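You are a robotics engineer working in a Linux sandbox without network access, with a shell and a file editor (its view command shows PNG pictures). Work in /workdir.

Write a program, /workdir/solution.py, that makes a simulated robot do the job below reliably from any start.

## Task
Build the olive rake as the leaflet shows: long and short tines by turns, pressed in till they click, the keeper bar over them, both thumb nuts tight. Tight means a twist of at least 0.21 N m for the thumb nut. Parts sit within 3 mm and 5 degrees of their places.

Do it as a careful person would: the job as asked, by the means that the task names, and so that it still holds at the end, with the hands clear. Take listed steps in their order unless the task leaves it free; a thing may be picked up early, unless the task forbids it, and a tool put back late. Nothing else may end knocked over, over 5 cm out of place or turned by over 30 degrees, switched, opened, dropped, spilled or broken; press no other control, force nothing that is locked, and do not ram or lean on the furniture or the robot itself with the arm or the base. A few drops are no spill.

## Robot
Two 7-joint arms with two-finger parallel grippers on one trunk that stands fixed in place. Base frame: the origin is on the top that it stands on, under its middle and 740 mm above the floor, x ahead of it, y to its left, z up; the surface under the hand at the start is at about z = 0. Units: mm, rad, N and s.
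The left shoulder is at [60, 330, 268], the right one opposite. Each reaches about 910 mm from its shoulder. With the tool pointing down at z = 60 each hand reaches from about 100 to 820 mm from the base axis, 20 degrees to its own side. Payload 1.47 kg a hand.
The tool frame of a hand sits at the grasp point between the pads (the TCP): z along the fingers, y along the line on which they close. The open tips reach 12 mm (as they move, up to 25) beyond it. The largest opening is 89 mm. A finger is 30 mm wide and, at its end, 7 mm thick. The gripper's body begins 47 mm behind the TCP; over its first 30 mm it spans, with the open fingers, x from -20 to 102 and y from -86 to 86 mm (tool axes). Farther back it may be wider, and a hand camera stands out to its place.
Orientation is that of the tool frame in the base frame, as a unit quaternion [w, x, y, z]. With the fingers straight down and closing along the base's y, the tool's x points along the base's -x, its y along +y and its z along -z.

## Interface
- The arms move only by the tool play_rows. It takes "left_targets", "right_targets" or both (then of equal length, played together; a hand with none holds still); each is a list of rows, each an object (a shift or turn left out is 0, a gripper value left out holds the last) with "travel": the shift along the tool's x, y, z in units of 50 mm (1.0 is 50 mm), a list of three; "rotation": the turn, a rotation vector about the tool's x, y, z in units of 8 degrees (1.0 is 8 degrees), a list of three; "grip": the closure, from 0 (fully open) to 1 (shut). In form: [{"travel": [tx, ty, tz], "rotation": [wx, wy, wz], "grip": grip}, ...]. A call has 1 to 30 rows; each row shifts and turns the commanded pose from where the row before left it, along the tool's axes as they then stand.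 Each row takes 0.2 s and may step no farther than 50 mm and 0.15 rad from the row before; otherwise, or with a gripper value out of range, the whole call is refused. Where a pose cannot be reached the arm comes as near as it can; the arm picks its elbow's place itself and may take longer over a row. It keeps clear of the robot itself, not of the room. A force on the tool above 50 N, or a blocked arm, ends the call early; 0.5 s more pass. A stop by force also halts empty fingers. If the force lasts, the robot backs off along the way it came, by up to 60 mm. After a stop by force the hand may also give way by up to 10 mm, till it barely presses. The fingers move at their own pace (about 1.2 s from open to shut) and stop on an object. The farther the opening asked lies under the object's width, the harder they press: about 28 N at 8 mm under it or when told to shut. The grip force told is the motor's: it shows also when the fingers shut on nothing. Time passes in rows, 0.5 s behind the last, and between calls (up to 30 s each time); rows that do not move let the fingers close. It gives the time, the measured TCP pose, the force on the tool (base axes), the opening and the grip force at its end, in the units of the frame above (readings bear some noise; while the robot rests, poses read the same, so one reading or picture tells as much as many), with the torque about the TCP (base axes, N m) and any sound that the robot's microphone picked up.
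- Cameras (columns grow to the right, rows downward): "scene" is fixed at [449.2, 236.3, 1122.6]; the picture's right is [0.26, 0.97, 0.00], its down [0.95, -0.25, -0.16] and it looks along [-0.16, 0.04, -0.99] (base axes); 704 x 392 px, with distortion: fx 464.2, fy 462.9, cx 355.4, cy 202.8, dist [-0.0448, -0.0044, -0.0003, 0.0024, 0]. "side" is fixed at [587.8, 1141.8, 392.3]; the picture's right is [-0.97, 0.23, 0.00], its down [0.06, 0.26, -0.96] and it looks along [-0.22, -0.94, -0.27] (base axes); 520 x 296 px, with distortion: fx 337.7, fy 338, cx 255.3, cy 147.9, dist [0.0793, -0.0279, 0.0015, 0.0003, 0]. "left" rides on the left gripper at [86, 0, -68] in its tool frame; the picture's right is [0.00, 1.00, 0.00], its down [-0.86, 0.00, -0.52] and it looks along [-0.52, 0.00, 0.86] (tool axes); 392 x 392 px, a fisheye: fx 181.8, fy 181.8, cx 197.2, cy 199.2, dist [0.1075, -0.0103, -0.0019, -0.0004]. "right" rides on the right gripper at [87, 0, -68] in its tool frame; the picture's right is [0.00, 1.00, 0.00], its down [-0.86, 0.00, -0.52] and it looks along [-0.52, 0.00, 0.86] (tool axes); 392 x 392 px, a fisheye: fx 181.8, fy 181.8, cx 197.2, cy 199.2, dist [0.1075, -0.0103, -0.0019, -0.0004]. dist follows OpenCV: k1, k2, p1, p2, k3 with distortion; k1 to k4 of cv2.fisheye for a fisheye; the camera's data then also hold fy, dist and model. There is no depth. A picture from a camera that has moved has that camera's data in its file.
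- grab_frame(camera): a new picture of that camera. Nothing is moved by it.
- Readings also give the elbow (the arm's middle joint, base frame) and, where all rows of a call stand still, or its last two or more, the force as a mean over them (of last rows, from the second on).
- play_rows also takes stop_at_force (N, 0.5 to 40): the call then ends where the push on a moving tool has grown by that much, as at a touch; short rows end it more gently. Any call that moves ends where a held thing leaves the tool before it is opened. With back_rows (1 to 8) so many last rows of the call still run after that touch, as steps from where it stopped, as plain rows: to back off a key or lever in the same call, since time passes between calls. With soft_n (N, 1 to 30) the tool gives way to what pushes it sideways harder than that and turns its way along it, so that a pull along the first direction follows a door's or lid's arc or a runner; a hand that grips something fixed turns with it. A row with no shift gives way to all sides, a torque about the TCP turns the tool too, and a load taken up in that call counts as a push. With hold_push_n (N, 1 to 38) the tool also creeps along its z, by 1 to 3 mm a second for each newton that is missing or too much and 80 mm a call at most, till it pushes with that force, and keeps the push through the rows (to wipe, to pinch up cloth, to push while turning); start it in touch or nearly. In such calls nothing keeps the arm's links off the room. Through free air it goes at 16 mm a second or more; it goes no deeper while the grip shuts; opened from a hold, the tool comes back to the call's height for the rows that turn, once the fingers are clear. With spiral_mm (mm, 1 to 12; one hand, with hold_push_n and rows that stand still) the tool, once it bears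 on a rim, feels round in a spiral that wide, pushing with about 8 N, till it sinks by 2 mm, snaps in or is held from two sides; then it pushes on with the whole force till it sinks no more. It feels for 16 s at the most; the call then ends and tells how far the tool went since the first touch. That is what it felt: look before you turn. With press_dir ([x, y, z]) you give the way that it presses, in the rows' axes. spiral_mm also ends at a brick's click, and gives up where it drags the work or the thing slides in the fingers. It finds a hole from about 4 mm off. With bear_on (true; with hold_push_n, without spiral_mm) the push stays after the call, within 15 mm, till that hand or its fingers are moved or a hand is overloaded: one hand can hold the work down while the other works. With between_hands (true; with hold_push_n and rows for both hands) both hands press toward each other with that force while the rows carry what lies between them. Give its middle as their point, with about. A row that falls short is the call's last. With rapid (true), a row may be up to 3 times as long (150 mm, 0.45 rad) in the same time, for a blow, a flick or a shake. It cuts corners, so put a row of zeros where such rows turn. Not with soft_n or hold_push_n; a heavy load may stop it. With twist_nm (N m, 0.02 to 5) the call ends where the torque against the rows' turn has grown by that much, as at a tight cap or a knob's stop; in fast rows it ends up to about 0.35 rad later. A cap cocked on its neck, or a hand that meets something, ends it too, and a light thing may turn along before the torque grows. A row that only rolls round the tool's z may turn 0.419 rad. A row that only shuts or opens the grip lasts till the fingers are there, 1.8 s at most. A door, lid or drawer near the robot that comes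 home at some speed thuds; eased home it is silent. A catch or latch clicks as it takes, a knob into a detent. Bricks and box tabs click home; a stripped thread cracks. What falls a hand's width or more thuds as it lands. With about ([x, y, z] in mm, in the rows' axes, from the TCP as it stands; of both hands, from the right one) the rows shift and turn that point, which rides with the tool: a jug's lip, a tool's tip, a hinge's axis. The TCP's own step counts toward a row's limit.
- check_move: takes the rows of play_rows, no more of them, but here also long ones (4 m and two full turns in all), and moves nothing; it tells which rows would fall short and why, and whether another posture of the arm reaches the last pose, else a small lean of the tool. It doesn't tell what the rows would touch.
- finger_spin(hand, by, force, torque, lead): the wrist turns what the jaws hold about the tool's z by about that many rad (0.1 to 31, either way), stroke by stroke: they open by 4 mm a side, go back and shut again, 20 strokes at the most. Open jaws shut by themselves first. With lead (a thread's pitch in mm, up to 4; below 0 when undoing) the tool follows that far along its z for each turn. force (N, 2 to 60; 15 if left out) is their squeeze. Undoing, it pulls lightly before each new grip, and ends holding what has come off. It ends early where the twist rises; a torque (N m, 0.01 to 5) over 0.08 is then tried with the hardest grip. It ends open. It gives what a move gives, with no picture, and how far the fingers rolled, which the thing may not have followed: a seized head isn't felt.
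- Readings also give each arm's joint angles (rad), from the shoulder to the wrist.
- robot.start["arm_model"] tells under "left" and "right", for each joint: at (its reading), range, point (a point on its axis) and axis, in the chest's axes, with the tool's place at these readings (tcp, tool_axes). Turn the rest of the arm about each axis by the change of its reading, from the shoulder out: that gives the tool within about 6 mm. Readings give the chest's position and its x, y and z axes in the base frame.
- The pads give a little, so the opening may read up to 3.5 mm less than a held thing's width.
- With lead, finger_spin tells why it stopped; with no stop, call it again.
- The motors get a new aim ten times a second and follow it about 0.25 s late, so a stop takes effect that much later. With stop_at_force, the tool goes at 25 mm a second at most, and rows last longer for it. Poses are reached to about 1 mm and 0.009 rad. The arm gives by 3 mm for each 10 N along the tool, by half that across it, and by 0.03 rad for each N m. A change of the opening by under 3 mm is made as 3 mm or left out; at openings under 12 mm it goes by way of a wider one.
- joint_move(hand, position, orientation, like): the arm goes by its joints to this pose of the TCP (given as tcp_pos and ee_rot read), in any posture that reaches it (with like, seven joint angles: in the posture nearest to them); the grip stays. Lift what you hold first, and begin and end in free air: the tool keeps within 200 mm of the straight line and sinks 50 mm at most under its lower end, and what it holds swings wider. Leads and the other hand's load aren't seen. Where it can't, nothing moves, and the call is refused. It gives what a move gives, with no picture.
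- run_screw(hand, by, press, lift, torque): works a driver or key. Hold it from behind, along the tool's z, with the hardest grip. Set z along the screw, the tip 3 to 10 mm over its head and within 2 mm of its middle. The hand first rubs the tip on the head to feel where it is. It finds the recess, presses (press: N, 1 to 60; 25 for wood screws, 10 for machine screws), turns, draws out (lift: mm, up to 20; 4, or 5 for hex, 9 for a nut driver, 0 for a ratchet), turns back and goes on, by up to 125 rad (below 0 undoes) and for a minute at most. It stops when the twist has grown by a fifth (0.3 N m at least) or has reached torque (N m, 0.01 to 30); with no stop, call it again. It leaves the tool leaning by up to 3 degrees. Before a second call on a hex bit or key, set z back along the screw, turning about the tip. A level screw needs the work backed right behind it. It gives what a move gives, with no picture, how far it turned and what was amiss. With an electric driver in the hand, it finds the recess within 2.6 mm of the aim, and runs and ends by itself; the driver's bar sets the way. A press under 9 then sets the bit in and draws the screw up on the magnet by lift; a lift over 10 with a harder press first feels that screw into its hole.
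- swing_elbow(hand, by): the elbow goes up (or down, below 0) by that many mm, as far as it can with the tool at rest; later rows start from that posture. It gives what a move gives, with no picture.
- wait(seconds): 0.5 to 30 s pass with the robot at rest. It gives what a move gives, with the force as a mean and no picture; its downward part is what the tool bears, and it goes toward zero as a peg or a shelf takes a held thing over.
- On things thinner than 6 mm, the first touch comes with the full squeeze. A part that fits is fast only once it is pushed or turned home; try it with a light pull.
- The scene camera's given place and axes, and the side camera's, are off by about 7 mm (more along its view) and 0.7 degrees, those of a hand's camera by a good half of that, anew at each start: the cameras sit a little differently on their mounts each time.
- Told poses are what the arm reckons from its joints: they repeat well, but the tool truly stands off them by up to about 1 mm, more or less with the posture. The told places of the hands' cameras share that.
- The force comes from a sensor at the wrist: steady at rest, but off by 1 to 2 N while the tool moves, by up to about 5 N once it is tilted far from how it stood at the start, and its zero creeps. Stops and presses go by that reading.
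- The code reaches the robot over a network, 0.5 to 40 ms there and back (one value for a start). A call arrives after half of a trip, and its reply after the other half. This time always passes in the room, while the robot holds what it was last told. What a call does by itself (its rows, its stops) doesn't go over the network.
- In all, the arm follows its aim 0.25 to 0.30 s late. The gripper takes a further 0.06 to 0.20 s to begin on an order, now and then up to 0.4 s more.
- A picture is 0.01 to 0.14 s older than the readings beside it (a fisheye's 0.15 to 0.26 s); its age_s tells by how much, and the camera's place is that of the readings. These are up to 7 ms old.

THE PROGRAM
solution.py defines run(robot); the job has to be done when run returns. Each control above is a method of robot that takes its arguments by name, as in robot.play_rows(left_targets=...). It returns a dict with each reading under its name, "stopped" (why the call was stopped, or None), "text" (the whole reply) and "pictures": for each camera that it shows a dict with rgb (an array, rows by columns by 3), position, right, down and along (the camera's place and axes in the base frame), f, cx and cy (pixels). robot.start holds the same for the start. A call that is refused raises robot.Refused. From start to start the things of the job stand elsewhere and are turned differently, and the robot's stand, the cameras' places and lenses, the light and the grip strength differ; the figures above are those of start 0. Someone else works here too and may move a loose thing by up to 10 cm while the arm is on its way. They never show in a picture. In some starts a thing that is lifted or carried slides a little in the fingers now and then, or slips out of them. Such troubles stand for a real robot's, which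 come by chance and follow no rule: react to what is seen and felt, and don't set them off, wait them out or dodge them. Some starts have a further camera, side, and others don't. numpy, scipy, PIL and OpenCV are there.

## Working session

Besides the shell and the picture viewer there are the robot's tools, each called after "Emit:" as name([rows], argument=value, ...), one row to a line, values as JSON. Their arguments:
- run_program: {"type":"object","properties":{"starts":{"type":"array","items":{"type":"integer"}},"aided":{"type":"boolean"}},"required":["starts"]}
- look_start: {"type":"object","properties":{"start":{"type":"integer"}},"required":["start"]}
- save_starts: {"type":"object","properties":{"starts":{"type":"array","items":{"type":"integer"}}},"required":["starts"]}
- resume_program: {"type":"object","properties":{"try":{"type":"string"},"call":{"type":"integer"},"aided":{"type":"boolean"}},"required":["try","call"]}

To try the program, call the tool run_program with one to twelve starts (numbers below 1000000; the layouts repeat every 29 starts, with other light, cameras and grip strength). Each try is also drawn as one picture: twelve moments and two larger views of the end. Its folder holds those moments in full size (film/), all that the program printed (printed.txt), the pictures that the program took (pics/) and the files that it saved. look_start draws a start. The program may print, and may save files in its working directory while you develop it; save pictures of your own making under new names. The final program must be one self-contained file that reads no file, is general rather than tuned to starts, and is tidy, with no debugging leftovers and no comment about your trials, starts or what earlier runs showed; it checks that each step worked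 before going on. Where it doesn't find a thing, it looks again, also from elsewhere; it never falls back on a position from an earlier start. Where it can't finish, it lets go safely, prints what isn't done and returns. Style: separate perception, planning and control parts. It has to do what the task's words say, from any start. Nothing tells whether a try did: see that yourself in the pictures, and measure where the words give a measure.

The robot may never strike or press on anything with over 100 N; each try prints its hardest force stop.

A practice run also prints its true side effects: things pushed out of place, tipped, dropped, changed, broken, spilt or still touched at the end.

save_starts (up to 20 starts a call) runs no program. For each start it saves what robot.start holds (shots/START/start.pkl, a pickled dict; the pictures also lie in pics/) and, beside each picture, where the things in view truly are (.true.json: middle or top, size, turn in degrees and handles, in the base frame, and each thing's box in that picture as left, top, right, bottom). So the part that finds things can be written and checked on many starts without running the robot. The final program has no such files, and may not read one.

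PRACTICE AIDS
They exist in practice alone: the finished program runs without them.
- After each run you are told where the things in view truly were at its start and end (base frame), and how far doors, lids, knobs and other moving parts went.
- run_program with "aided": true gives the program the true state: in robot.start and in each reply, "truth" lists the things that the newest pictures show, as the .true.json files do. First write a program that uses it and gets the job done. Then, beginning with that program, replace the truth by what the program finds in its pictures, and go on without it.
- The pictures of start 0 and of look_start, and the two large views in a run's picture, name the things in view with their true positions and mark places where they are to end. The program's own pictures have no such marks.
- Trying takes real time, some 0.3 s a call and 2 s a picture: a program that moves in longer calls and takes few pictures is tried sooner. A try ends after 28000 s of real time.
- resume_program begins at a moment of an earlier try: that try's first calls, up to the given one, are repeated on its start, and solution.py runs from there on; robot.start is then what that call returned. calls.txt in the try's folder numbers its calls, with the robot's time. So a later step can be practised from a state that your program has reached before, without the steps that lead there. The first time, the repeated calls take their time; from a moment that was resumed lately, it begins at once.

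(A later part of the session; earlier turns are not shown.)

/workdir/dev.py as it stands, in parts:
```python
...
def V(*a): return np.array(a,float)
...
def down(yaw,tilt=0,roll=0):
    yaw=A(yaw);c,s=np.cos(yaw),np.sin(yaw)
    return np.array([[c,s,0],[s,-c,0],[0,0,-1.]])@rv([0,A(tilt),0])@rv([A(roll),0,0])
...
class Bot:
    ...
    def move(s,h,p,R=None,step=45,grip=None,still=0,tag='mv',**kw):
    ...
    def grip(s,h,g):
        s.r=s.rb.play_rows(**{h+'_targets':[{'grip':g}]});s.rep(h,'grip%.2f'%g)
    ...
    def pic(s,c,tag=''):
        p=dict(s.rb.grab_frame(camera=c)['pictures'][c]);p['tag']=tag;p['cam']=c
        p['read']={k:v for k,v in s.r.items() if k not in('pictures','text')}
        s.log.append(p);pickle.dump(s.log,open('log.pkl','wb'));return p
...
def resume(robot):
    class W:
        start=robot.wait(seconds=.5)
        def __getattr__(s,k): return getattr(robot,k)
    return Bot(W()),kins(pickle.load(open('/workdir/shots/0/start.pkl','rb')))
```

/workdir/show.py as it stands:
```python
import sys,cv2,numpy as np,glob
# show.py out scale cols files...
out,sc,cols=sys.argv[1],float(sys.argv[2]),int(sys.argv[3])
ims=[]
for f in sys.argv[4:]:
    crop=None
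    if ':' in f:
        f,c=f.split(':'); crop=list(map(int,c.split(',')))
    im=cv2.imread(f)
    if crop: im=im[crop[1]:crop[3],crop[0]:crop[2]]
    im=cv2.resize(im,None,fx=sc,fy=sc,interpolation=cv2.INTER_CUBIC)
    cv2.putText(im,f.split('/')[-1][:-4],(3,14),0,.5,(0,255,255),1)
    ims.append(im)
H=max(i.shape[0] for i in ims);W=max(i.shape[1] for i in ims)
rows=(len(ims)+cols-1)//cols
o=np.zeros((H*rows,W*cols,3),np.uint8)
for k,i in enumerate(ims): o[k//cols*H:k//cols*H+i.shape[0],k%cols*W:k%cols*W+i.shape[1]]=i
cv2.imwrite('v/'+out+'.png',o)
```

```bash
cd /workdir; cut -c1-260 runs/009_start0/printed.txt; tail -1 runs/009_start0/calls.txt;P=runs/009_start0/pics; python3 show.py a 1.3 3 $(ls $P/*left.png | tail -6) $(ls $P/*side.png | tail -1)
```

```text
395.7 mv left p[515.7 637.  296.1] e[0.5 0.9 0. ] w[-1.13  1.64  2.78] F[0.2, -0.2, -1.5] M[0.21, -0.04, 0.0] W31.9 G28.5  
399.1 mv left p[487.4 288.7 299.5] e[ 0.95  0.25 -0.5 ] w[-4.46  0.32 -3.97] F[0.2, -0.4, -1.1] M[0.17, -0.1, 0.0] W31.9 G27.7  
399.8 mv left p[487.3 289.5 289.9] e[ 0.85  1.05 -0.1 ] w[-0.77  1.85 -1.36] F[0.3, 0.2, -1.2] M[0.12, -0.12, 0.0] W31.9 G28.0  
400.6   fix left p[487.  288.1 289.9] e[ 0.55 -0.35 -0.1 ] w[-0.77  1.85 -1.36] F[0.0, 0.1, -1.5] M[0.12, -0.14, 0.0] W31.9 G28.4  
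402.2 mv left p[486.3 288.3 269.3] e[-0.15 -0.15 -0.7 ] w[-0.77  1.85 -1.36] F[-0.3, -0.5, -1.1] M[0.19, -0.19, 0.01] W31.9 G27.6  
403.9 mv left p[486.7 288.2 250.2] e[ 0.25 -0.25  0.2 ] w[ 1.85  0.77 -1.36] F[0.0, 0.0, -1.6] M[0.13, -0.15, 0.0] W31.9 G27.5  
405.4 mv left p[486.  288.  229.6] e[-0.45 -0.45 -0.4 ] w[-0.77  1.85 -1.36] F[0.2, 0.0, -2.0] M[0.13, -0.11, 0.0] W31.9 G28.2  
407.6 mv left p[486.7 288.2 199.8] e[ 0.25 -0.25 -0.2 ] w[ 1.85  0.77 -1.36] F[-0.3, 0.2, -1.7] M[0.1, -0.18, 0.0] W31.9 G27.7  
409.6 mv left p[486.4 288.3 173.9] e[-0.05 -0.15 -1.1 ] w[1.85 0.77 0.49] F[0.0, 0.0, -1.5] M[0.13, -0.13, 0.0] W31.9 G27.8  
410.7 mv left p[486.9 288.3 171.3] e[ 0.45 -0.15 21.3 ] w[1.85 0.77 0.49] F[-0.1, -0.1, 0.0] M[0.11, -0.12, 0.0] W31.9 G28.4 stopped in row 3 (left hand): the force on the tool changed  
411.7 wait left p[486.9 288.3 171.3] e[0. 0. 0.] w[-1.08 -2.61 -0.  ] F[0.0, -0.2, -0.3] M[0.13, -0.11, 0.0] W31.9 G27.7  
412.9 grip0.45 left p[486.9 288.3 171.3] e[0. 0. 0.] w[-1.85 -0.77  0.  ] F[0.1, -0.1, 0.1] M[0.01, 0.02, 0.0] W48.7 G0.2  
414.1 mv left p[485.3 288.7 300. ] e[-1.15  0.25  0.  ] w[ 0.77 -1.85  0.49] F[-0.4, -0.2, -0.5] M[0.02, -0.04, 0.0] W48.7 G0.0  
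417.1 mv left p[345.4 219.7 338.6] e[-1.04  0.54 -1.4 ] w[-5.23 -2.16 -0.49] F[-0.1, -0.4, -0.1] M[0.05, -0.01, 0.0] W48.7 G0.0  
422.4 mv left p[250.1 150.8 315.9] e[60.1 40.8 15.9] w[    1.82    -1.05 -1097.3 ] F[0.0, 0.0, -0.3] M[0.0, 0.0, 0.0] W48.7 G0.0  
[-2.115, -1.93, 0.087, 2.077, 0.525, 2.974, 2.512]
(115, 111, 25) -76 0 left hand would fall short: row 1, 2, 3, 4, 5, 6, 7, 8 (row 1: the arm would meet the robot's body; short by 39.0 mm and 0.105 rad; another posture of the arm reaches the last pose)
(115, 111, 25) 14 0 left hand would fall short: row 1, 2, 3, 4, 5, 6, 7, 8, 9, 10, 11, 12, 13, 14, 15, 16, 17, 18 (row 1: the arm would meet the robot's body; short by 18.0 mm and 0.14 rad; another posture of the arm reaches the last pose)
(115, 111, 25) -76 -20 left hand would fall short: row 1, 2, 3, 4, 5, 6, 7, 8 (row 1: joint 2 at its end (1 is at the shoulder); short by 19.0 mm and 0.052 rad; another posture of the arm reaches the last pose)
(84, 17, 25) 0 0 left hand would fall short: row 1, 2, 3, 4, 5, 6, 7, 8, 9, 10, 11, 12, 13, 14, 15, 16 (row 1: the arm would meet the robot's body; short by 23.0 mm and 0.14 rad; another posture of the arm reaches the last pose)
(84, 17, 25) 0 -20 left hand would fall short: row 1, 2, 3, 4, 5, 6, 7, 8, 9, 10, 11, 12, 13, 14, 15, 16 (row 1: the arm would meet the robot's body; short by 23.0 mm and 0.14 rad; another posture of the arm reaches the last pose)
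(84, 17, 25) 0 -35 left hand would fall short: row 1, 2, 3, 4, 5, 6, 7, 8, 9, 10, 11, 12, 13, 14, 15, 16 (row 1: the arm would meet the robot's body; short by 23.0 mm and 0.14 rad; another posture of the arm reaches the last pose)
(50, 69, 25) 54 0 left hand would fall short: row 1, 2, 3, 4, 5, 6, 7, 8, 9, 10, 11, 12, 13, 14, 15, 16, 17, 18, 19, 20, 21, 22, 23 (row 1: the arm would meet the robot's body; short by 16.0 mm and 0.14 rad; another posture of the arm reaches the last pose)
(50, 69, 25) 54 -20 left hand would fall short: row 1, 2, 3, 4, 5, 6, 7, 8, 9, 10, 11, 12, 13, 14, 15, 16, 17, 18, 19, 20, 21, 22, 23 (row 1: the arm would meet the robot's body; short by 4.0 mm and 0.035 rad; another posture of the arm reaches the last pose)
(0, 0, 25) 0 0 left hand would fall short: row 1, 2, 3, 4, 5, 6, 7, 8, 9, 10, 11, 12, 13, 14, 15, 16 (row 1: the arm would meet the robot's body; short by 26.0 mm and 0.14 rad; no clear posture reaches the last pose from here)
(0, 0, 200) 0 0 left hand would fall short: row 1, 2, 3, 4, 5, 8 (row 1: the arm would meet the robot's body; short by 20.0 mm and 0.14 rad; no clear posture reaches the last pose from here; it does with the tool turned by [0.0, 0.524, 0.0] rad about the base 
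(179, 355, 25) 12 0 left hand would fall short: row 2, 3, 4, 5, 6, 7, 8, 9, 10, 11, 12, 13, 14, 15, 16, 17 (row 2: the arm would meet the robot's body; short by 17.0 mm and 0.105 rad; no clear posture reaches the last pose from here; it does with the tool turn
(179, 355, 25) 12 -30 left hand would fall short: row 2, 3, 4, 5, 6, 7, 8, 9, 10, 11, 12, 13, 14, 15, 16, 17, 18 (row 2: the arm would meet the robot's body; short by 13.0 mm and 0.087 rad; another posture of the arm reaches the last pose)
(179, 355, 25) 12 -50 left hand would fall short: row 2, 3, 4, 5, 6, 7, 8, 9, 10, 11, 12, 13, 14, 15, 16, 17, 18 (row 2: the arm would meet the robot's body; short by 15.0 mm and 0.105 rad; another posture of the arm reaches the last pose)
(82, 235, 25) -77 -30 left hand would fall short: row 1, 2, 3, 4, 5, 6, 7, 8 (row 1: the arm would meet the robot's body; short by 18.0 mm and 0.052 rad; another posture of the arm reaches the last pose)
(82, 235, 25) -77 -50 left hand would fall short: row 1, 2, 3, 4, 5, 6, 7, 8, 9 (row 1: the arm would meet the robot's body; short by 15.0 mm and 0.052 rad; another posture of the arm reaches the last pose)
424.6 mv left p[240.1 157.5 319.8] e[-139.9 -242.5  -10.2] w[   17.01    -7.46 -2398.44] F[0.1, 0.0, -0.4] M[-0.01, 0.02, 0.0] W48.7 G0.1 stopped in row 3 (left hand): the arm was blocked (upper arm ['the left upper arm leant on something, up to 50 N', 'hardes
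R (115, 111, 25) 90 0 right hand would fall short: row 5, 6, 7, 8, 9, 10, 11, 12, 13 (row 5: the arm would meet the other arm; short by 33.0 mm and 0.052 rad; no clear posture reaches the last pose from here; it does with the tool turned by [0.0, -0.524, 0.0] 
R (84, 17, 25) 0 0 right hand would fall short: row 7, 8, 9, 10, 11, 12, 13, 14, 15, 16, 17 (row 7: the arm would meet the other arm; short by 4.0 mm and 0.017 rad; no clear posture reaches the last pose from here; it does with the tool turned by [0.262, 0.0, 
R (84, 17, 25) 0 -20 right hand would fall short: row 7, 8, 9, 10, 11, 12, 13, 14, 15, 16, 17 (row 7: the arm would meet the other arm; short by 20.0 mm and 0.087 rad; no clear posture reaches the last pose from here; it does with the tool turned by [0.489, 0.
R (84, 17, 25) 0 -35 right hand would fall short: row 7, 8, 9, 10, 11, 12, 13, 14, 15, 16, 17, 18 (row 7: the arm would meet the other arm; short by 19.0 mm and 0.087 rad; no clear posture reaches the last pose from here; it does with the tool turned by [0.436
R (50, 69, 25) 54 0 right hand would fall short: row 5, 6, 7, 8, 9, 10, 11, 12, 13 (row 5: the arm would meet the other arm; short by 32.0 mm and 0.07 rad; another posture of the arm reaches the last pose)
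R (50, 69, 25) 54 -20 right hand would fall short: row 5, 6, 7, 8, 9, 10, 11, 12, 13 (row 5: the arm would meet the other arm; short by 43.0 mm and 0.105 rad; no clear posture reaches the last pose from here; it does with the tool turned by [0.209, -0.157, 0.0
R (179, 355, 25) 12 0 right hand would fall short: row 4, 5, 6, 7, 8, 9, 10, 11, 12, 13, 14, 15, 16, 17 (row 4: the arm would meet the other arm; short by 5.0 mm and 0.017 rad; no clear posture reaches the last pose from here)
R (179, 355, 25) 12 -30 right hand would fall short: row 4, 5, 6, 7, 8, 9, 10, 11, 12, 13, 14, 15, 16, 17 (row 4: the arm would meet the other arm; short by 13.0 mm and 0.035 rad; no clear posture reaches the last pose from here)
R (82, 235, 25) -77 0 right hand would fall short: row 6, 7, 8, 9, 10, 11, 12, 13, 14, 15, 16, 17, 18, 19 (row 6: the arm would meet the other arm; short by 25.0 mm and 0.105 rad; no clear posture reaches the last pose from here)
R (82, 235, 25) -77 -30 right hand would fall short: row 6, 7, 8, 9, 10, 11, 12, 13, 14, 15, 16, 17, 18, 19 (row 6: the arm would meet the other arm; short by 15.0 mm and 0.052 rad; no clear posture reaches the last pose from here; it does with the tool turned
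R (82, 235, 25) 90 20 right hand would fall short: row 5, 6, 7, 8, 9, 10, 11, 12, 13, 14, 15 (row 5: the arm would meet the other arm; short by 33.0 mm and 0.035 rad; no clear posture reaches the last pose from here)
353 424.9 s check_move
```

View /workdir/v/a.png

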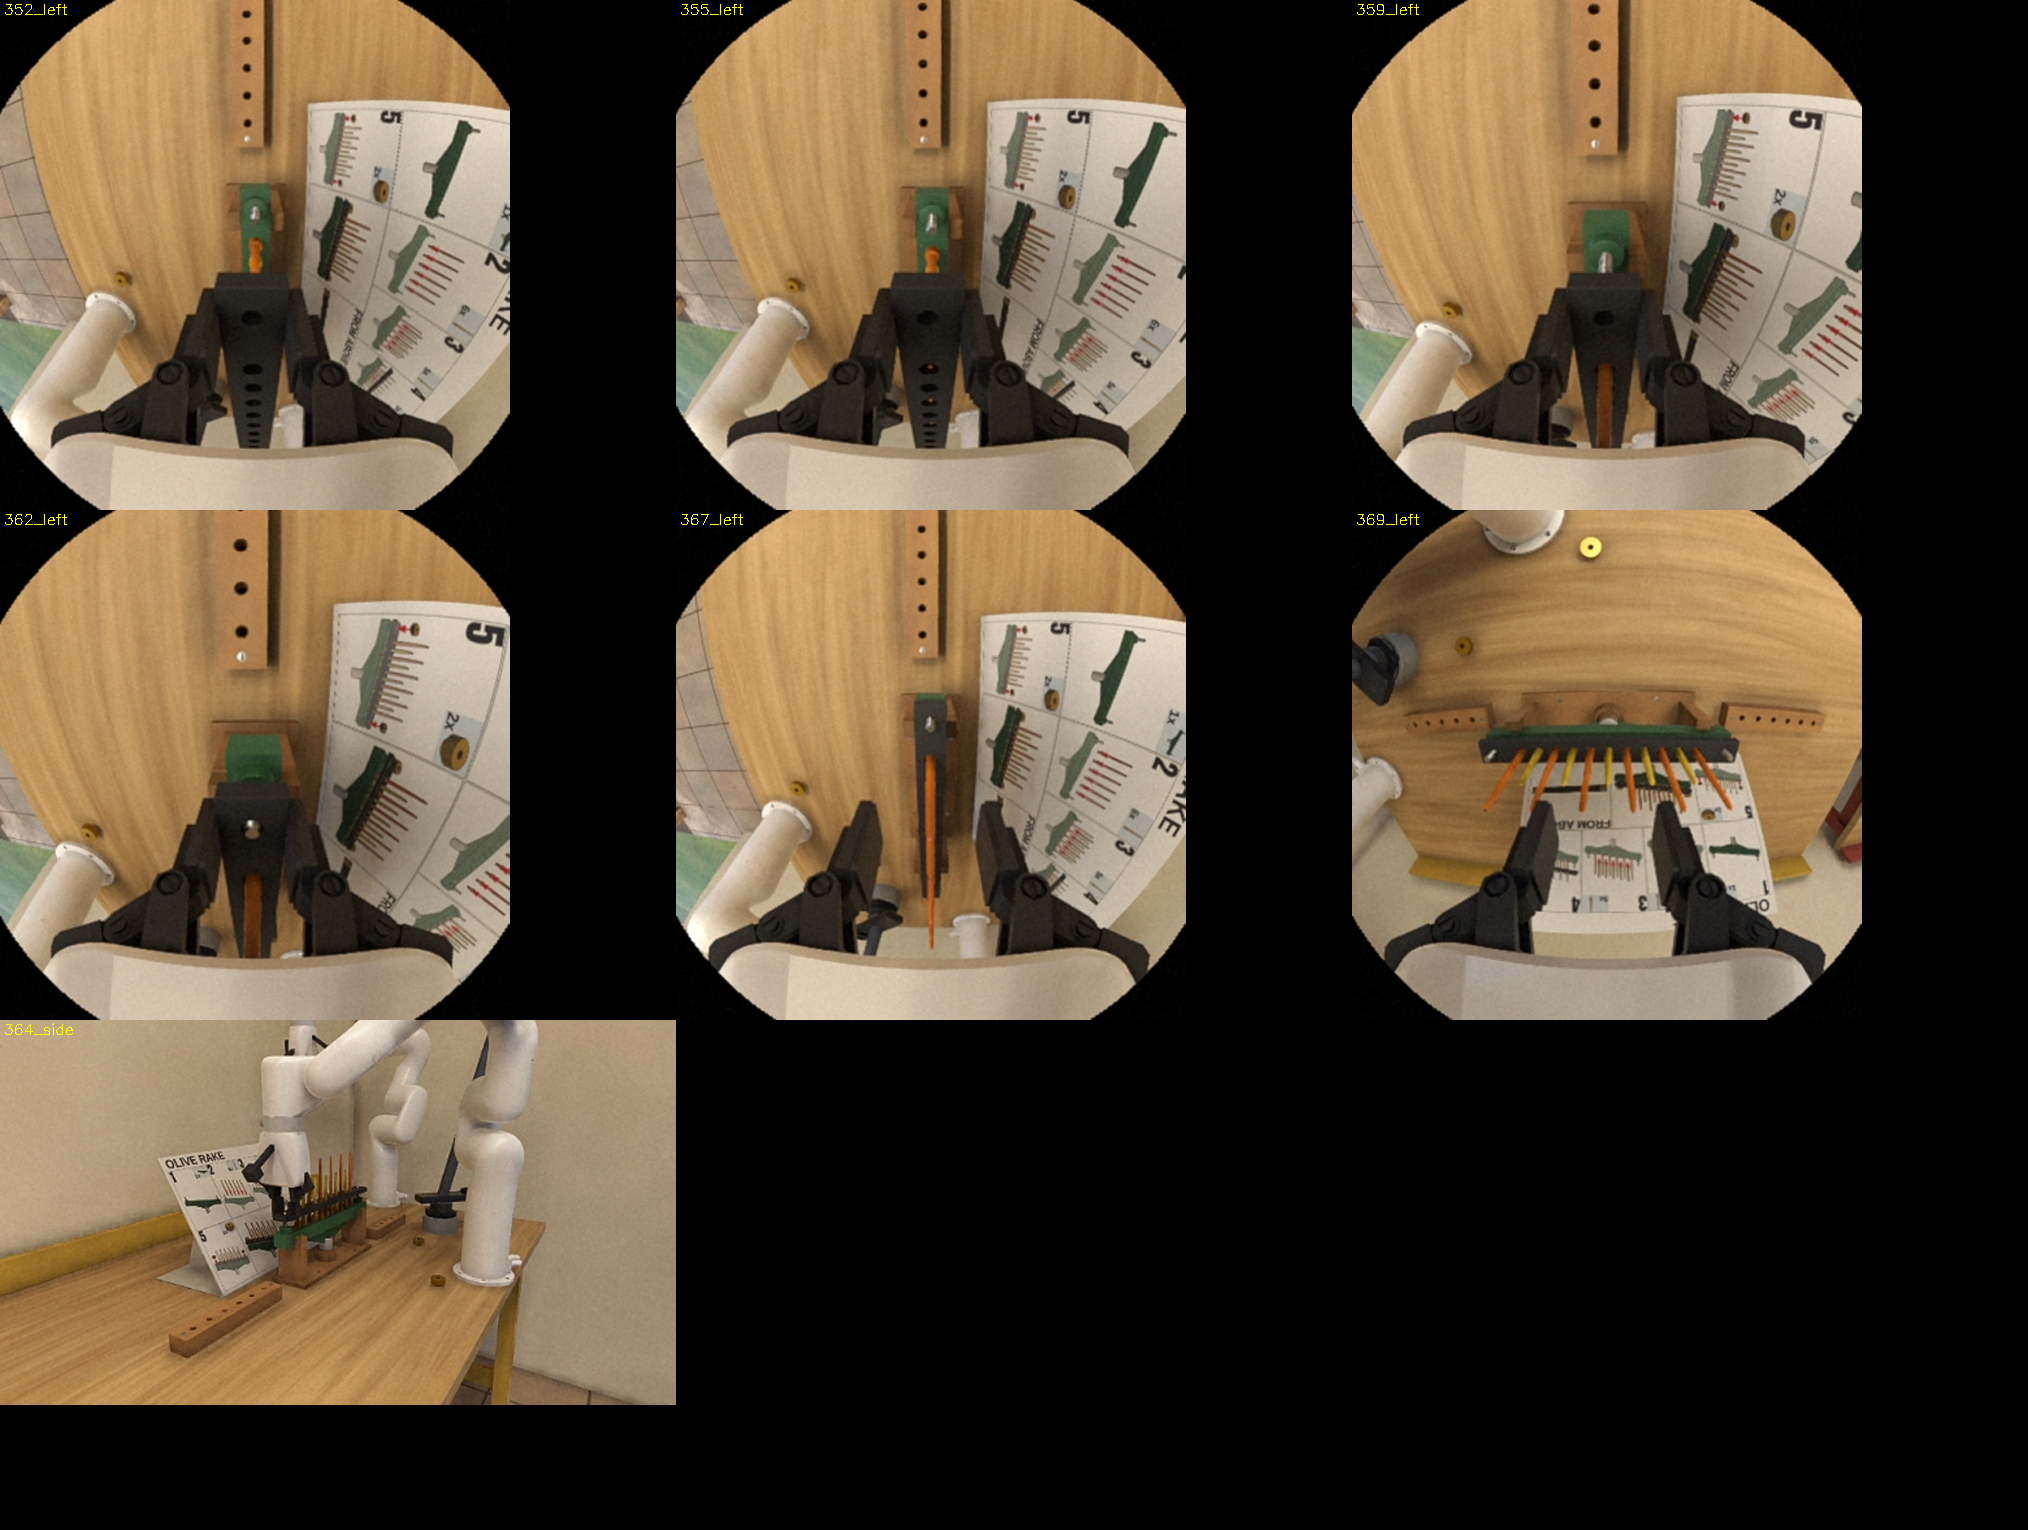

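```bash
cd /workdir; sed -n '318,326p' runs/009_start0/calls.txt; grep -n "" runs/009_start0/calls.txt | sed -n '20,26p'; cat > solution.py <<'E'
import sys; sys.path.insert(0,'/workdir')
from dev import *
def run(robot):
    L='left';Rr='right';b,K=resume(robot)
    H=V(381.8,183.8,0);u=V(1,1,0)/2**.5;n=V(-1,1,0)/2**.5;Z=V(0,0,1);R=down(45)
    b.grip(L,.5)
    for d,dy in [(26,0),(30,0),(34,0),(38,0),(41,0),(44,0),(47,0),(45,15),(45,30),(45,45),(45,60),(45,-30),(45,-45)]:
        P=H+u*(110+d);R=down(45+dy)
        b.move(L,P+Z*215,R,tag='--');b.go(L,P+Z*212,R)
        b.move(L,P+Z*(156 if dy==0 else 168),R,step=2,stop_at_force=2,tag=f'PROBE {d} {dy}')
        if b.r['stopped']: b.move(L,b.cmd[L][0]-Z*2,R,tag='PUSH')
        b.go(L,P+Z*212,R)
    b.go(L,H+u*155+Z*200,down(45));b.pic(L)
    b.go(L,H+u*155+Z*200+n*50,down(75));b.pic(L)
E
```

```text
318 410.7 s grab_frame
319 411.7 s wait
320 411.8 s grab_frame
321 412.9 s play_rows
322 414.1 s play_rows
323 414.1 s grab_frame
324 417.1 s play_rows
325 417.1 s grab_frame
326 422.4 s play_rows
20:20 26.1 s play_rows
21:21 28.5 s play_rows
22:22 30.3 s play_rows
23:23 31.7 s play_rows
24:24 32.8 s play_rows
25:25 33.8 s play_rows
26:26 37.0 s play_rows
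```

```bash
cd /workdir && ls && cat dev.py && cat solution.py && cat show.py mont.py m3.py
```

```text
__pycache__
dev.py
m1.py
m2.py
m3.py
m4.py
mont.py
pics
runs
shots
show.py
solution.py
start0
v
import numpy as np, time, os, pickle, sys, cv2
from scipy.spatial.transform import Rotation as Rot
np.set_printoptions(precision=2,suppress=True,linewidth=160)
A=np.radians
def V(*a): return np.array(a,float)
def Rq(q): return Rot.from_quat([q[1],q[2],q[3],q[0]]).as_matrix()
def qR(R):
    x,y,z,w=Rot.from_matrix(R).as_quat(); return [w,x,y,z]
def rv(v): return Rot.from_rotvec(v).as_matrix()
def lg(R): return Rot.from_matrix(R).as_rotvec()
def down(yaw,tilt=0,roll=0):
    yaw=A(yaw);c,s=np.cos(yaw),np.sin(yaw)
    return np.array([[c,s,0],[s,-c,0],[0,0,-1.]])@rv([0,A(tilt),0])@rv([A(roll),0,0])
def proj(c,P):
    P=np.asarray(P,float);M=np.array([c['right'],c['down'],c['along']])
    X=(P-np.array(c['position']))@M.T;d=c['dist']
    if c['model']=='fisheye':
        r=np.hypot(X[...,0],X[...,1])+1e-12;t=np.arctan2(r,X[...,2]);t2=t*t
        td=t*(1+t2*(d[0]+t2*(d[1]+t2*(d[2]+t2*d[3]))))
        x,y=X[...,0]*td/r,X[...,1]*td/r
    else:
        a,b=X[...,0]/X[...,2],X[...,1]/X[...,2];r2=a*a+b*b;k=1+r2*(d[0]+r2*(d[1]+r2*d[4]))
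        x=a*k+2*d[2]*a*b+d[3]*(r2+2*a*a);y=b*k+d[2]*(r2+2*b*b)+2*d[3]*a*b
    return np.stack([c['f']*x+c['cx'],c['fy']*y+c['cy']],-1)
def ray(c,uv):
    uv=np.asarray(uv,float);x=(uv[...,0]-c['cx'])/c['f'];y=(uv[...,1]-c['cy'])/c['fy'];d=c['dist']
    if c['model']=='fisheye':
        td=np.hypot(x,y)+1e-12;t=td.copy()
        for _ in range(20):
            t2=t*t;t=td/(1+t2*(d[0]+t2*(d[1]+t2*(d[2]+t2*d[3]))))
        X=np.stack([np.sin(t)*x/td,np.sin(t)*y/td,np.cos(t)],-1)
    else:
        a,b=x,y
        for _ in range(10):
            r2=a*a+b*b;k=1+r2*(d[0]+r2*(d[1]+r2*d[4]))
            a,b=(x-2*d[2]*a*b-d[3]*(r2+2*a*a))/k,(y-d[2]*(r2+2*b*b)-2*d[3]*a*b)/k
        X=np.stack([a,b,np.ones_like(a)],-1);X/=np.linalg.norm(X,axis=-1,keepdims=True)
    return X@np.array([c['right'],c['down'],c['along']])
def warp(c,o,u,v,ur,vr,res):
    U,W=np.meshgrid(np.arange(ur[0],ur[1],res),np.arange(vr[0],vr[1],res))
    uv=proj(c,o+U[...,None]*u+W[...,None]*v).astype(np.float32)
    return cv2.remap(c['rgb'],uv[...,0],uv[...,1],cv2.INTER_CUBIC)
class Bot:
    def __init__(s,robot):
        s.rb=robot;s.r=robot.start;s.log=[];s.cmd={h:s.pose(h) for h in('left','right')}
    def pose(s,h): return np.array(s.r[h+'_tcp_pos']),Rq(s.r[h+'_ee_rot'])
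    def rows(s,h,p,R,step=45,ang=.14,grip=None):
        p0,R0=s.cmd[h];w=lg(R0.T@R)
        n=int(max(1,np.ceil(np.linalg.norm(p-p0)/step),np.ceil(np.linalg.norm(w)/ang)))
        rows=[];Rc=R0
        for i in range(n):
            rows.append(dict(travel=list(Rc.T@(p-p0)/n/50),rotation=list(w/n/A(8))))
            if grip is not None: rows[-1]['grip']=grip
            Rc=Rc@rv(w/n)
        return rows
    def rep(s,h,tag=''):
        r=s.r;p,R=s.pose(h)
        extra=[l for l in r['text'].split('\n') if not l.startswith(('left','right','chest','clock','stop'))]
        print(f"{r['clock']:.1f} {tag} {h} p{p} e{p-s.cmd[h][0]} w{lg(R@s.cmd[h][1].T)*1000} F{r[h+'_wrist_force']} M{r[h+'_moment']} W{r[h+'_width']} G{r[h+'_gripper_force']}",(r['stopped'] or '')[:60],extra or '')
    def move(s,h,p,R=None,step=45,grip=None,still=0,tag='mv',**kw):
        p=np.array(p,float);R=s.cmd[h][1] if R is None else R
        rows=s.rows(h,p,R,step,grip=grip)+[{'travel':[0,0,0]}]*still
        for i in range(0,len(rows),30):
            s.r=s.rb.play_rows(**{h+'_targets':rows[i:i+30]},**kw)
            if s.r['stopped']: break
        s.cmd[h]=(p,R);s.rep(h,tag)
        if s.r['stopped']: s.cmd[h]=s.pose(h)
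        return s.r
    def grip(s,h,g):
        s.r=s.rb.play_rows(**{h+'_targets':[{'grip':g}]});s.rep(h,'grip%.2f'%g)
    def check(s,h,p,R):
        return s.rb.check_move(**{h+'_targets':s.rows(h,np.array(p,float),R)[:30]})['text']
    def jmove(s,h,p,R,like=None):
        kw={} if like is None else dict(like=list(like))
        try: s.r=s.rb.joint_move(hand=h,position=list(map(float,p)),orientation=qR(R),**kw)
        except s.rb.Refused as e: print('REFUSED',e);return False
        s.cmd[h]=(np.array(p,float),R);s.rep(h,'jm');print('   q',s.r[h+'_joint angles']);return True
    def wait(s,h,t=.5):
        s.r=s.rb.wait(seconds=t);s.rep(h,'wait')
    def pic(s,c,tag=''):
        p=dict(s.rb.grab_frame(camera=c)['pictures'][c]);p['tag']=tag;p['cam']=c
        p['read']={k:v for k,v in s.r.items() if k not in('pictures','text')}
        s.log.append(p);pickle.dump(s.log,open('log.pkl','wb'));return p
def gw(w): return float(np.clip(1-w/88.9,0,1))
class Kin:
    def __init__(s,m,chest):
        s.at=np.array(m['at']);s.rng=np.array(m['range']);s.pt=np.array(m['point'])+chest;s.ax=np.array(m['axis']);s.ax/=np.linalg.norm(s.ax,axis=1)[:,None]
        s.tcp=np.array(m['tcp'])+chest;s.R=Rot.from_matrix(np.array(m['tool_axes']).T).as_matrix()
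    def fk(s,q):
        R=np.eye(3);t=np.zeros(3);P=[];X=[]
        Rs=Rot.from_rotvec(s.ax*(q-s.at)[:,None]).as_matrix()
        for i in range(7):
            P.append(R@s.pt[i]+t);X.append(R@s.ax[i])
            t=t+R@(s.pt[i]-Rs[i]@s.pt[i]);R=R@Rs[i]
        return R@s.tcp+t,R@s.R,np.array(P),np.array(X)
    def ik(s,p,R):
        az=np.arctan2(*(p-s.pt[0])[1::-1]);q=np.array([az*s.ax[0,2],0,0,1.2,0,1.2,0.])
        q[6]=s.ax[0,2]*(np.angle(np.exp(1j*(az-np.arctan2(R[1,0],R[0,0])))))
        fr=[0,1,3,4,5,6]
        for _ in range(60):
            a,B,P,X=s.fk(q);e=np.r_[(p-a)/300,lg(R@B.T)]
            if np.abs(e).max()<1e-4: 
                q[6]=np.angle(np.exp(1j*q[6]));return q
            J=np.vstack([np.cross(X,a-P).T/300,X.T])[:,fr]
            d=np.linalg.solve(J.T@J+1e-4*np.eye(6),J.T@e);q[fr]+=d*min(1,.4/np.abs(d).max())
        return None
def kins(st): return {h:Kin(st['arm_model'][h],np.array(st['chest position'])) for h in('left','right')}
def _go(s,h,p,R=None,tol=None,**kw):
    p=np.array(p,float);R=s.cmd[h][1] if R is None else R
    s.move(h,p,R,**kw)
    if s.r['stopped']: return
    a,B=s.pose(h)
    if np.linalg.norm(a-p)>1.5 or np.linalg.norm(lg(B@R.T))>.012: s.cmd[h]=(a,B)
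    for _ in range(3):
        a,B=s.pose(h)
        if tol is None or (np.linalg.norm(a-p)<tol and np.linalg.norm(lg(B@R.T))<.003): break
        s.cmd[h]=(a,B);s.move(h,p,R,tag='  fix')
Bot.go=_go
def resume(robot):
    class W:
        start=robot.wait(seconds=.5)
        def __getattr__(s,k): return getattr(robot,k)
    return Bot(W()),kins(pickle.load(open('/workdir/shots/0/start.pkl','rb')))
import sys; sys.path.insert(0,'/workdir')
from dev import *
def run(robot):
    L='left';Rr='right';b,K=resume(robot)
    H=V(381.8,183.8,0);u=V(1,1,0)/2**.5;n=V(-1,1,0)/2**.5;Z=V(0,0,1);R=down(45)
    b.grip(L,.5)
    for d,dy in [(26,0),(30,0),(34,0),(38,0),(41,0),(44,0),(47,0),(45,15),(45,30),(45,45),(45,60),(45,-30),(45,-45)]:
        P=H+u*(110+d);R=down(45+dy)
        b.move(L,P+Z*215,R,tag='--');b.go(L,P+Z*212,R)
        b.move(L,P+Z*(156 if dy==0 else 168),R,step=2,stop_at_force=2,tag=f'PROBE {d} {dy}')
        if b.r['stopped']: b.move(L,b.cmd[L][0]-Z*2,R,tag='PUSH')
        b.go(L,P+Z*212,R)
    b.go(L,H+u*155+Z*200,down(45));b.pic(L)
    b.go(L,H+u*155+Z*200+n*50,down(75));b.pic(L)
import sys,cv2,numpy as np,glob
# show.py out scale cols files...
out,sc,cols=sys.argv[1],float(sys.argv[2]),int(sys.argv[3])
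ims=[]
for f in sys.argv[4:]:
    crop=None
    if ':' in f:
        f,c=f.split(':'); crop=list(map(int,c.split(',')))
    im=cv2.imread(f)
    if crop: im=im[crop[1]:crop[3],crop[0]:crop[2]]
    im=cv2.resize(im,None,fx=sc,fy=sc,interpolation=cv2.INTER_CUBIC)
    cv2.putText(im,f.split('/')[-1][:-4],(3,14),0,.5,(0,255,255),1)
    ims.append(im)
H=max(i.shape[0] for i in ims);W=max(i.shape[1] for i in ims)
rows=(len(ims)+cols-1)//cols
o=np.zeros((H*rows,W*cols,3),np.uint8)
for k,i in enumerate(ims): o[k//cols*H:k//cols*H+i.shape[0],k%cols*W:k%cols*W+i.shape[1]]=i
cv2.imwrite('v/'+out+'.png',o)
import pickle,cv2,numpy as np,sys
def load(s): return pickle.load(open(f'shots/{s}/start.pkl','rb'))
if __name__=='__main__':
    for g in range(5):
        ims=[]
        for s in range(g*6,g*6+6):
            if s<29:
                im=load(s)['pictures']['scene']['rgb'][:,:,::-1].copy()
                print(s,im.shape,list(load(s)['pictures']))
                im=cv2.resize(im,(704,392))
                cv2.putText(im,str(s),(5,25),0,1,(0,255,255),2)
            else: im=np.zeros((392,704,3),np.uint8)
            ims.append(im)
        cv2.imwrite(f'v/scene{g}.png',np.vstack([np.hstack(ims[i:i+2]) for i in (0,2,4)]))
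from dev import *
from mont import load
import json
def truth(s): return json.load(open(f'shots/{s}/pics/000_scene.true.json'))['things']
def frame(s):
    h=[t for t in truth(s) if t['name']=='rake head'][0];H=V(*h['centre'][:2],0);y=A(h['yaw'])
    u=V(np.cos(y),np.sin(y),0);return H,u,np.cross([0,0,1.],u)
if __name__=='__main__':
  ims=[]
  for s in [0,1,2,4,5,10]:
    c=load(s)['pictures']['scene'];H,u,n=frame(s)
    im=warp(c,H,u,-n,(-1000,1000),(-600,500),2.5)[:,:,::-1].copy()
    for x in range(-1000,1000,100): cv2.line(im,(int((x+1000)/2.5),0),(int((x+1000)/2.5),999),(255,255,0) if x else (0,0,255),1)
    for z in range(-600,500,100): cv2.line(im,(0,int((600+z)/2.5)),(999,int((600+z)/2.5)),(255,255,0) if z else (0,0,255),1)
    ims.append(im)
  cv2.imwrite('v/a.png',np.vstack([np.hstack(ims[i:i+2]) for i in(0,2,4)]))
  for s in range(29):
    H,u,n=frame(s);f=lambda p:np.round([(V(*p[:2],0)-H)@u,(V(*p[:2],0)-H)@n]).astype(int).tolist()
    print(s,'L',f([60,330]),'R',f([60,-330]),'O',f([0,0]),[(t['name'][:5],f(t['centre']),int((t['yaw']-np.degrees(np.arctan2(u[1],u[0]))+90)%180-90) if 'nut' not in t['name'] else '') for t in truth(s) if t['name'] in('keeper bar','thumb nut','leaflet')])
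```

View /workdir/start0/pics/000_scene.png

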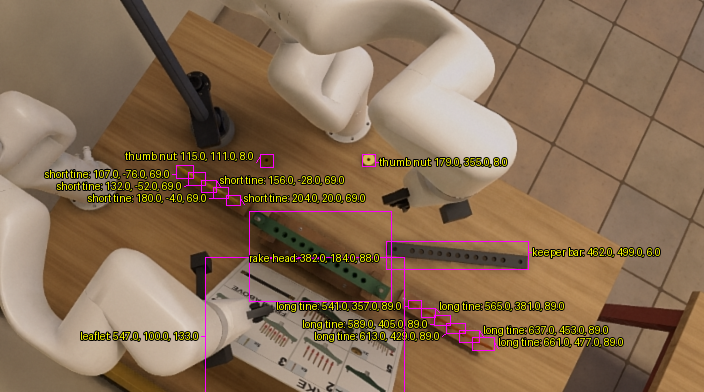

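Emit:
resume_program(try="009_start0", call=323)

```text
start 0: the program ran to its end; ended at 524 s after 67 calls; force stops 0; side effects: none; picture: runs/010_start0/film.png
truly, at the start (base frame, mm): keeper bar middle [462.0, 499.0, 6.0], turned -111.0 degrees; long tine middle [661.0, 477.0, 89.0], turned -135.0 degrees; long tine middle [637.0, 453.0, 89.0], turned -135.0 degrees; long tine middle [613.0, 429.0, 89.0], turned -135.0 degrees; long tine middle [589.0, 405.0, 89.0], turned -135.0 degrees; long tine middle [565.0, 381.0, 89.0], turned -135.0 degrees; long tine middle [541.0, 357.0, 89.0], turned -135.0 degrees; short tine middle [204.0, 20.0, 69.0], turned -135.0 degrees; short tine middle [180.0, -4.0, 69.0], turned -135.0 degrees; short tine middle [156.0, -28.0, 69.0], turned -135.0 degrees; short tine middle [132.0, -52.0, 69.0], turned -135.0 degrees; short tine middle [107.0, -76.0, 69.0], turned -135.0 degrees; thumb nut middle [179.0, 355.0, 8.0], turned 128.0 degrees; thumb nut middle [115.0, 111.0, 8.0], turned -156.0 degrees; leaflet middle [547.0, 100.0, 133.0], turned -132.0 degrees; rake head middle [382.0, 184.0, 88.0], turned -135.0 degrees
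truly, at the end (base frame, mm): keeper bar middle [382.0, 183.0, 136.0], turned -135.0 degrees; long tine middle [459.0, 261.0, 177.0], turned -135.0 degrees; long tine middle [428.0, 230.0, 177.0], turned -135.0 degrees; long tine middle [397.0, 199.0, 177.0], turned -135.0 degrees; long tine middle [366.0, 168.0, 177.0], turned -136.0 degrees; long tine middle [335.0, 137.0, 177.0], turned -135.0 degrees; long tine middle [304.0, 106.0, 177.0], turned -136.0 degrees; short tine middle [444.0, 245.0, 157.0], turned -135.0 degrees; short tine middle [413.0, 214.0, 157.0], turned -137.0 degrees; short tine middle [382.0, 183.0, 157.0], turned -134.0 degrees; short tine middle [350.0, 152.0, 157.0], turned -135.0 degrees; short tine middle [319.0, 121.0, 157.0], turned -137.0 degrees; thumb nut middle [179.0, 355.0, 8.0], turned 128.0 degrees; thumb nut middle [115.0, 111.0, 8.0], turned -156.0 degrees; rake head middle [382.0, 183.0, 88.0], turned -135.0 degrees; leaflet middle [547.0, 100.0, 133.0], turned -132.0 degrees
5] M[-0.01, -0.02, 0.0] W44.7 G0.0  
489.8 -- left p[490.7 293.9 215.5] e[-0.7  0.5  0.5] w[-0.   -2.83 -2.83] F[0.1, -0.1, -0.2] M[-0.01, 0.02, 0.0] W44.7 G0.1  
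490.6 mv left p[491.1 294.1 212.3] e[-0.3  0.7  0.3] w[-0.   -2.83 -2.83] F[0.1, 0.0, -0.2] M[-0.01, 0.01, 0.0] W44.7 G0.1  
495.5 PROBE 45 45 left p[491.1 293.9 168. ] e[-0.3  0.5  0. ] w[-0.   -2.83 -2.83] F[-0.3, 0.0, -0.3] M[-0.01, -0.05, 0.0] W44.7 G0.0  
496.3 mv left p[490.4 293.9 211.9] e[-1.   0.5 -0.1] w[-0.   -2.83 -2.83] F[-0.1, -0.3, -0.3] M[0.03, -0.01, 0.01] W44.7 G0.0  
497.3 -- left p[490.3 293.8 215.3] e[-1.1  0.4  0.3] w[ 0.    0.   -0.81] F[0.0, 0.0, -0.3] M[-0.02, 0.0, 0.0] W44.7 G0.0  
498.0 mv left p[490.9 293.8 211.9] e[-0.5  0.4 -0.1] w[ 0.    0.   -0.81] F[-0.2, -0.2, -0.1] M[0.02, -0.03, 0.0] W44.7 G0.0  
501.8 PROBE 45 60 left p[490.6 293.9 182.9] e[-0.8  0.5 14.9] w[-0.37  2.8  -0.81] F[0.1, 1.0, -0.9] M[-0.06, -0.03, -0.02] W44.7 G0.1 stopped in row 16 (left hand): the force on the tool changed 
502.6 PUSH left p[490.9 294.4 182.1] e[0.3 0.5 1.2] w[-1.59  1.22 -0.81] F[0.0, 1.0, 0.7] M[-0.1, 0.01, -0.02] W44.7 G0.2  
503.5 mv left p[491.8 293.2 213.3] e[ 0.4 -0.2  1.3] w[ 0.37 -2.8  -0.81] F[-0.3, 0.0, 0.0] M[-0.02, -0.04, 0.0] W44.7 G0.1  
506.4 -- left p[491.3 293.5 214.8] e[-0.1  0.1 -0.2] w[ 1.98  0.26 -3.17] F[0.0, 0.0, -0.4] M[-0.01, 0.0, 0.0] W44.7 G0.0  
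507.2 mv left p[491.8 293.5 211.5] e[ 0.4  0.1 -0.5] w[1.98 0.26 1.06] F[0.0, -0.2, -0.4] M[0.01, 0.0, 0.01] W44.7 G0.1  
512.2 PROBE 45 -30 left p[491.9 293.6 168.3] e[0.5 0.2 0.3] w[1.98 0.26 1.06] F[-0.3, -0.1, 0.0] M[0.0, -0.05, 0.01] W44.7 G0.0  
513.0 mv left p[491.3 293.6 212.1] e[-0.1  0.2  0.1] w[ 0.78 -5.95  1.06] F[-0.1, -0.1, -0.6] M[-0.01, -0.02, 0.0] W44.7 G0.2  
513.9 -- left p[491.1 293.6 215.3] e[-0.3  0.2  0.3] w[-2. -4. -2.] F[0.2, 0.0, -0.2] M[-0.01, 0.03, 0.0] W44.7 G0.1  
514.7 mv left p[491.7 293.6 212.3] e[0.3 0.2 0.3] w[-2. -4.  2.] F[-0.2, 0.1, -0.2] M[-0.03, -0.04, 0.01] W44.7 G0.2  
519.6 PROBE 45 -45 left p[491.7 293.6 167.9] e[ 0.3  0.2 -0.1] w[-2. -4.  2.] F[-0.3, -0.4, -0.1] M[0.04, -0.05, 0.0] W44.7 G0.1  
520.6 mv left p[492.  293.3 212.9] e[ 0.6 -0.1  0.9] w[-2. -6.  2.] F[-0.1, -0.1, -0.5] M[-0.01, -0.02, 0.0] W44.7 G0.2  
522.3 mv left p[491.5 293.5 199.7] e[ 0.1  0.1 -0.3] w[ 0.77 -1.85  3.11] F[-0.5, -0.2, 0.0] M[0.01, -0.07, 0.01] W44.7 G0.1  
523.7 mv left p[456.2 328.4 199.9] e[ 0.15 -0.36 -0.1 ] w[ 0.85 -4.39  2.39] F[0.0, -0.1, -0.4] M[0.01, 0.0, 0.01] W44.7 G0.1
```

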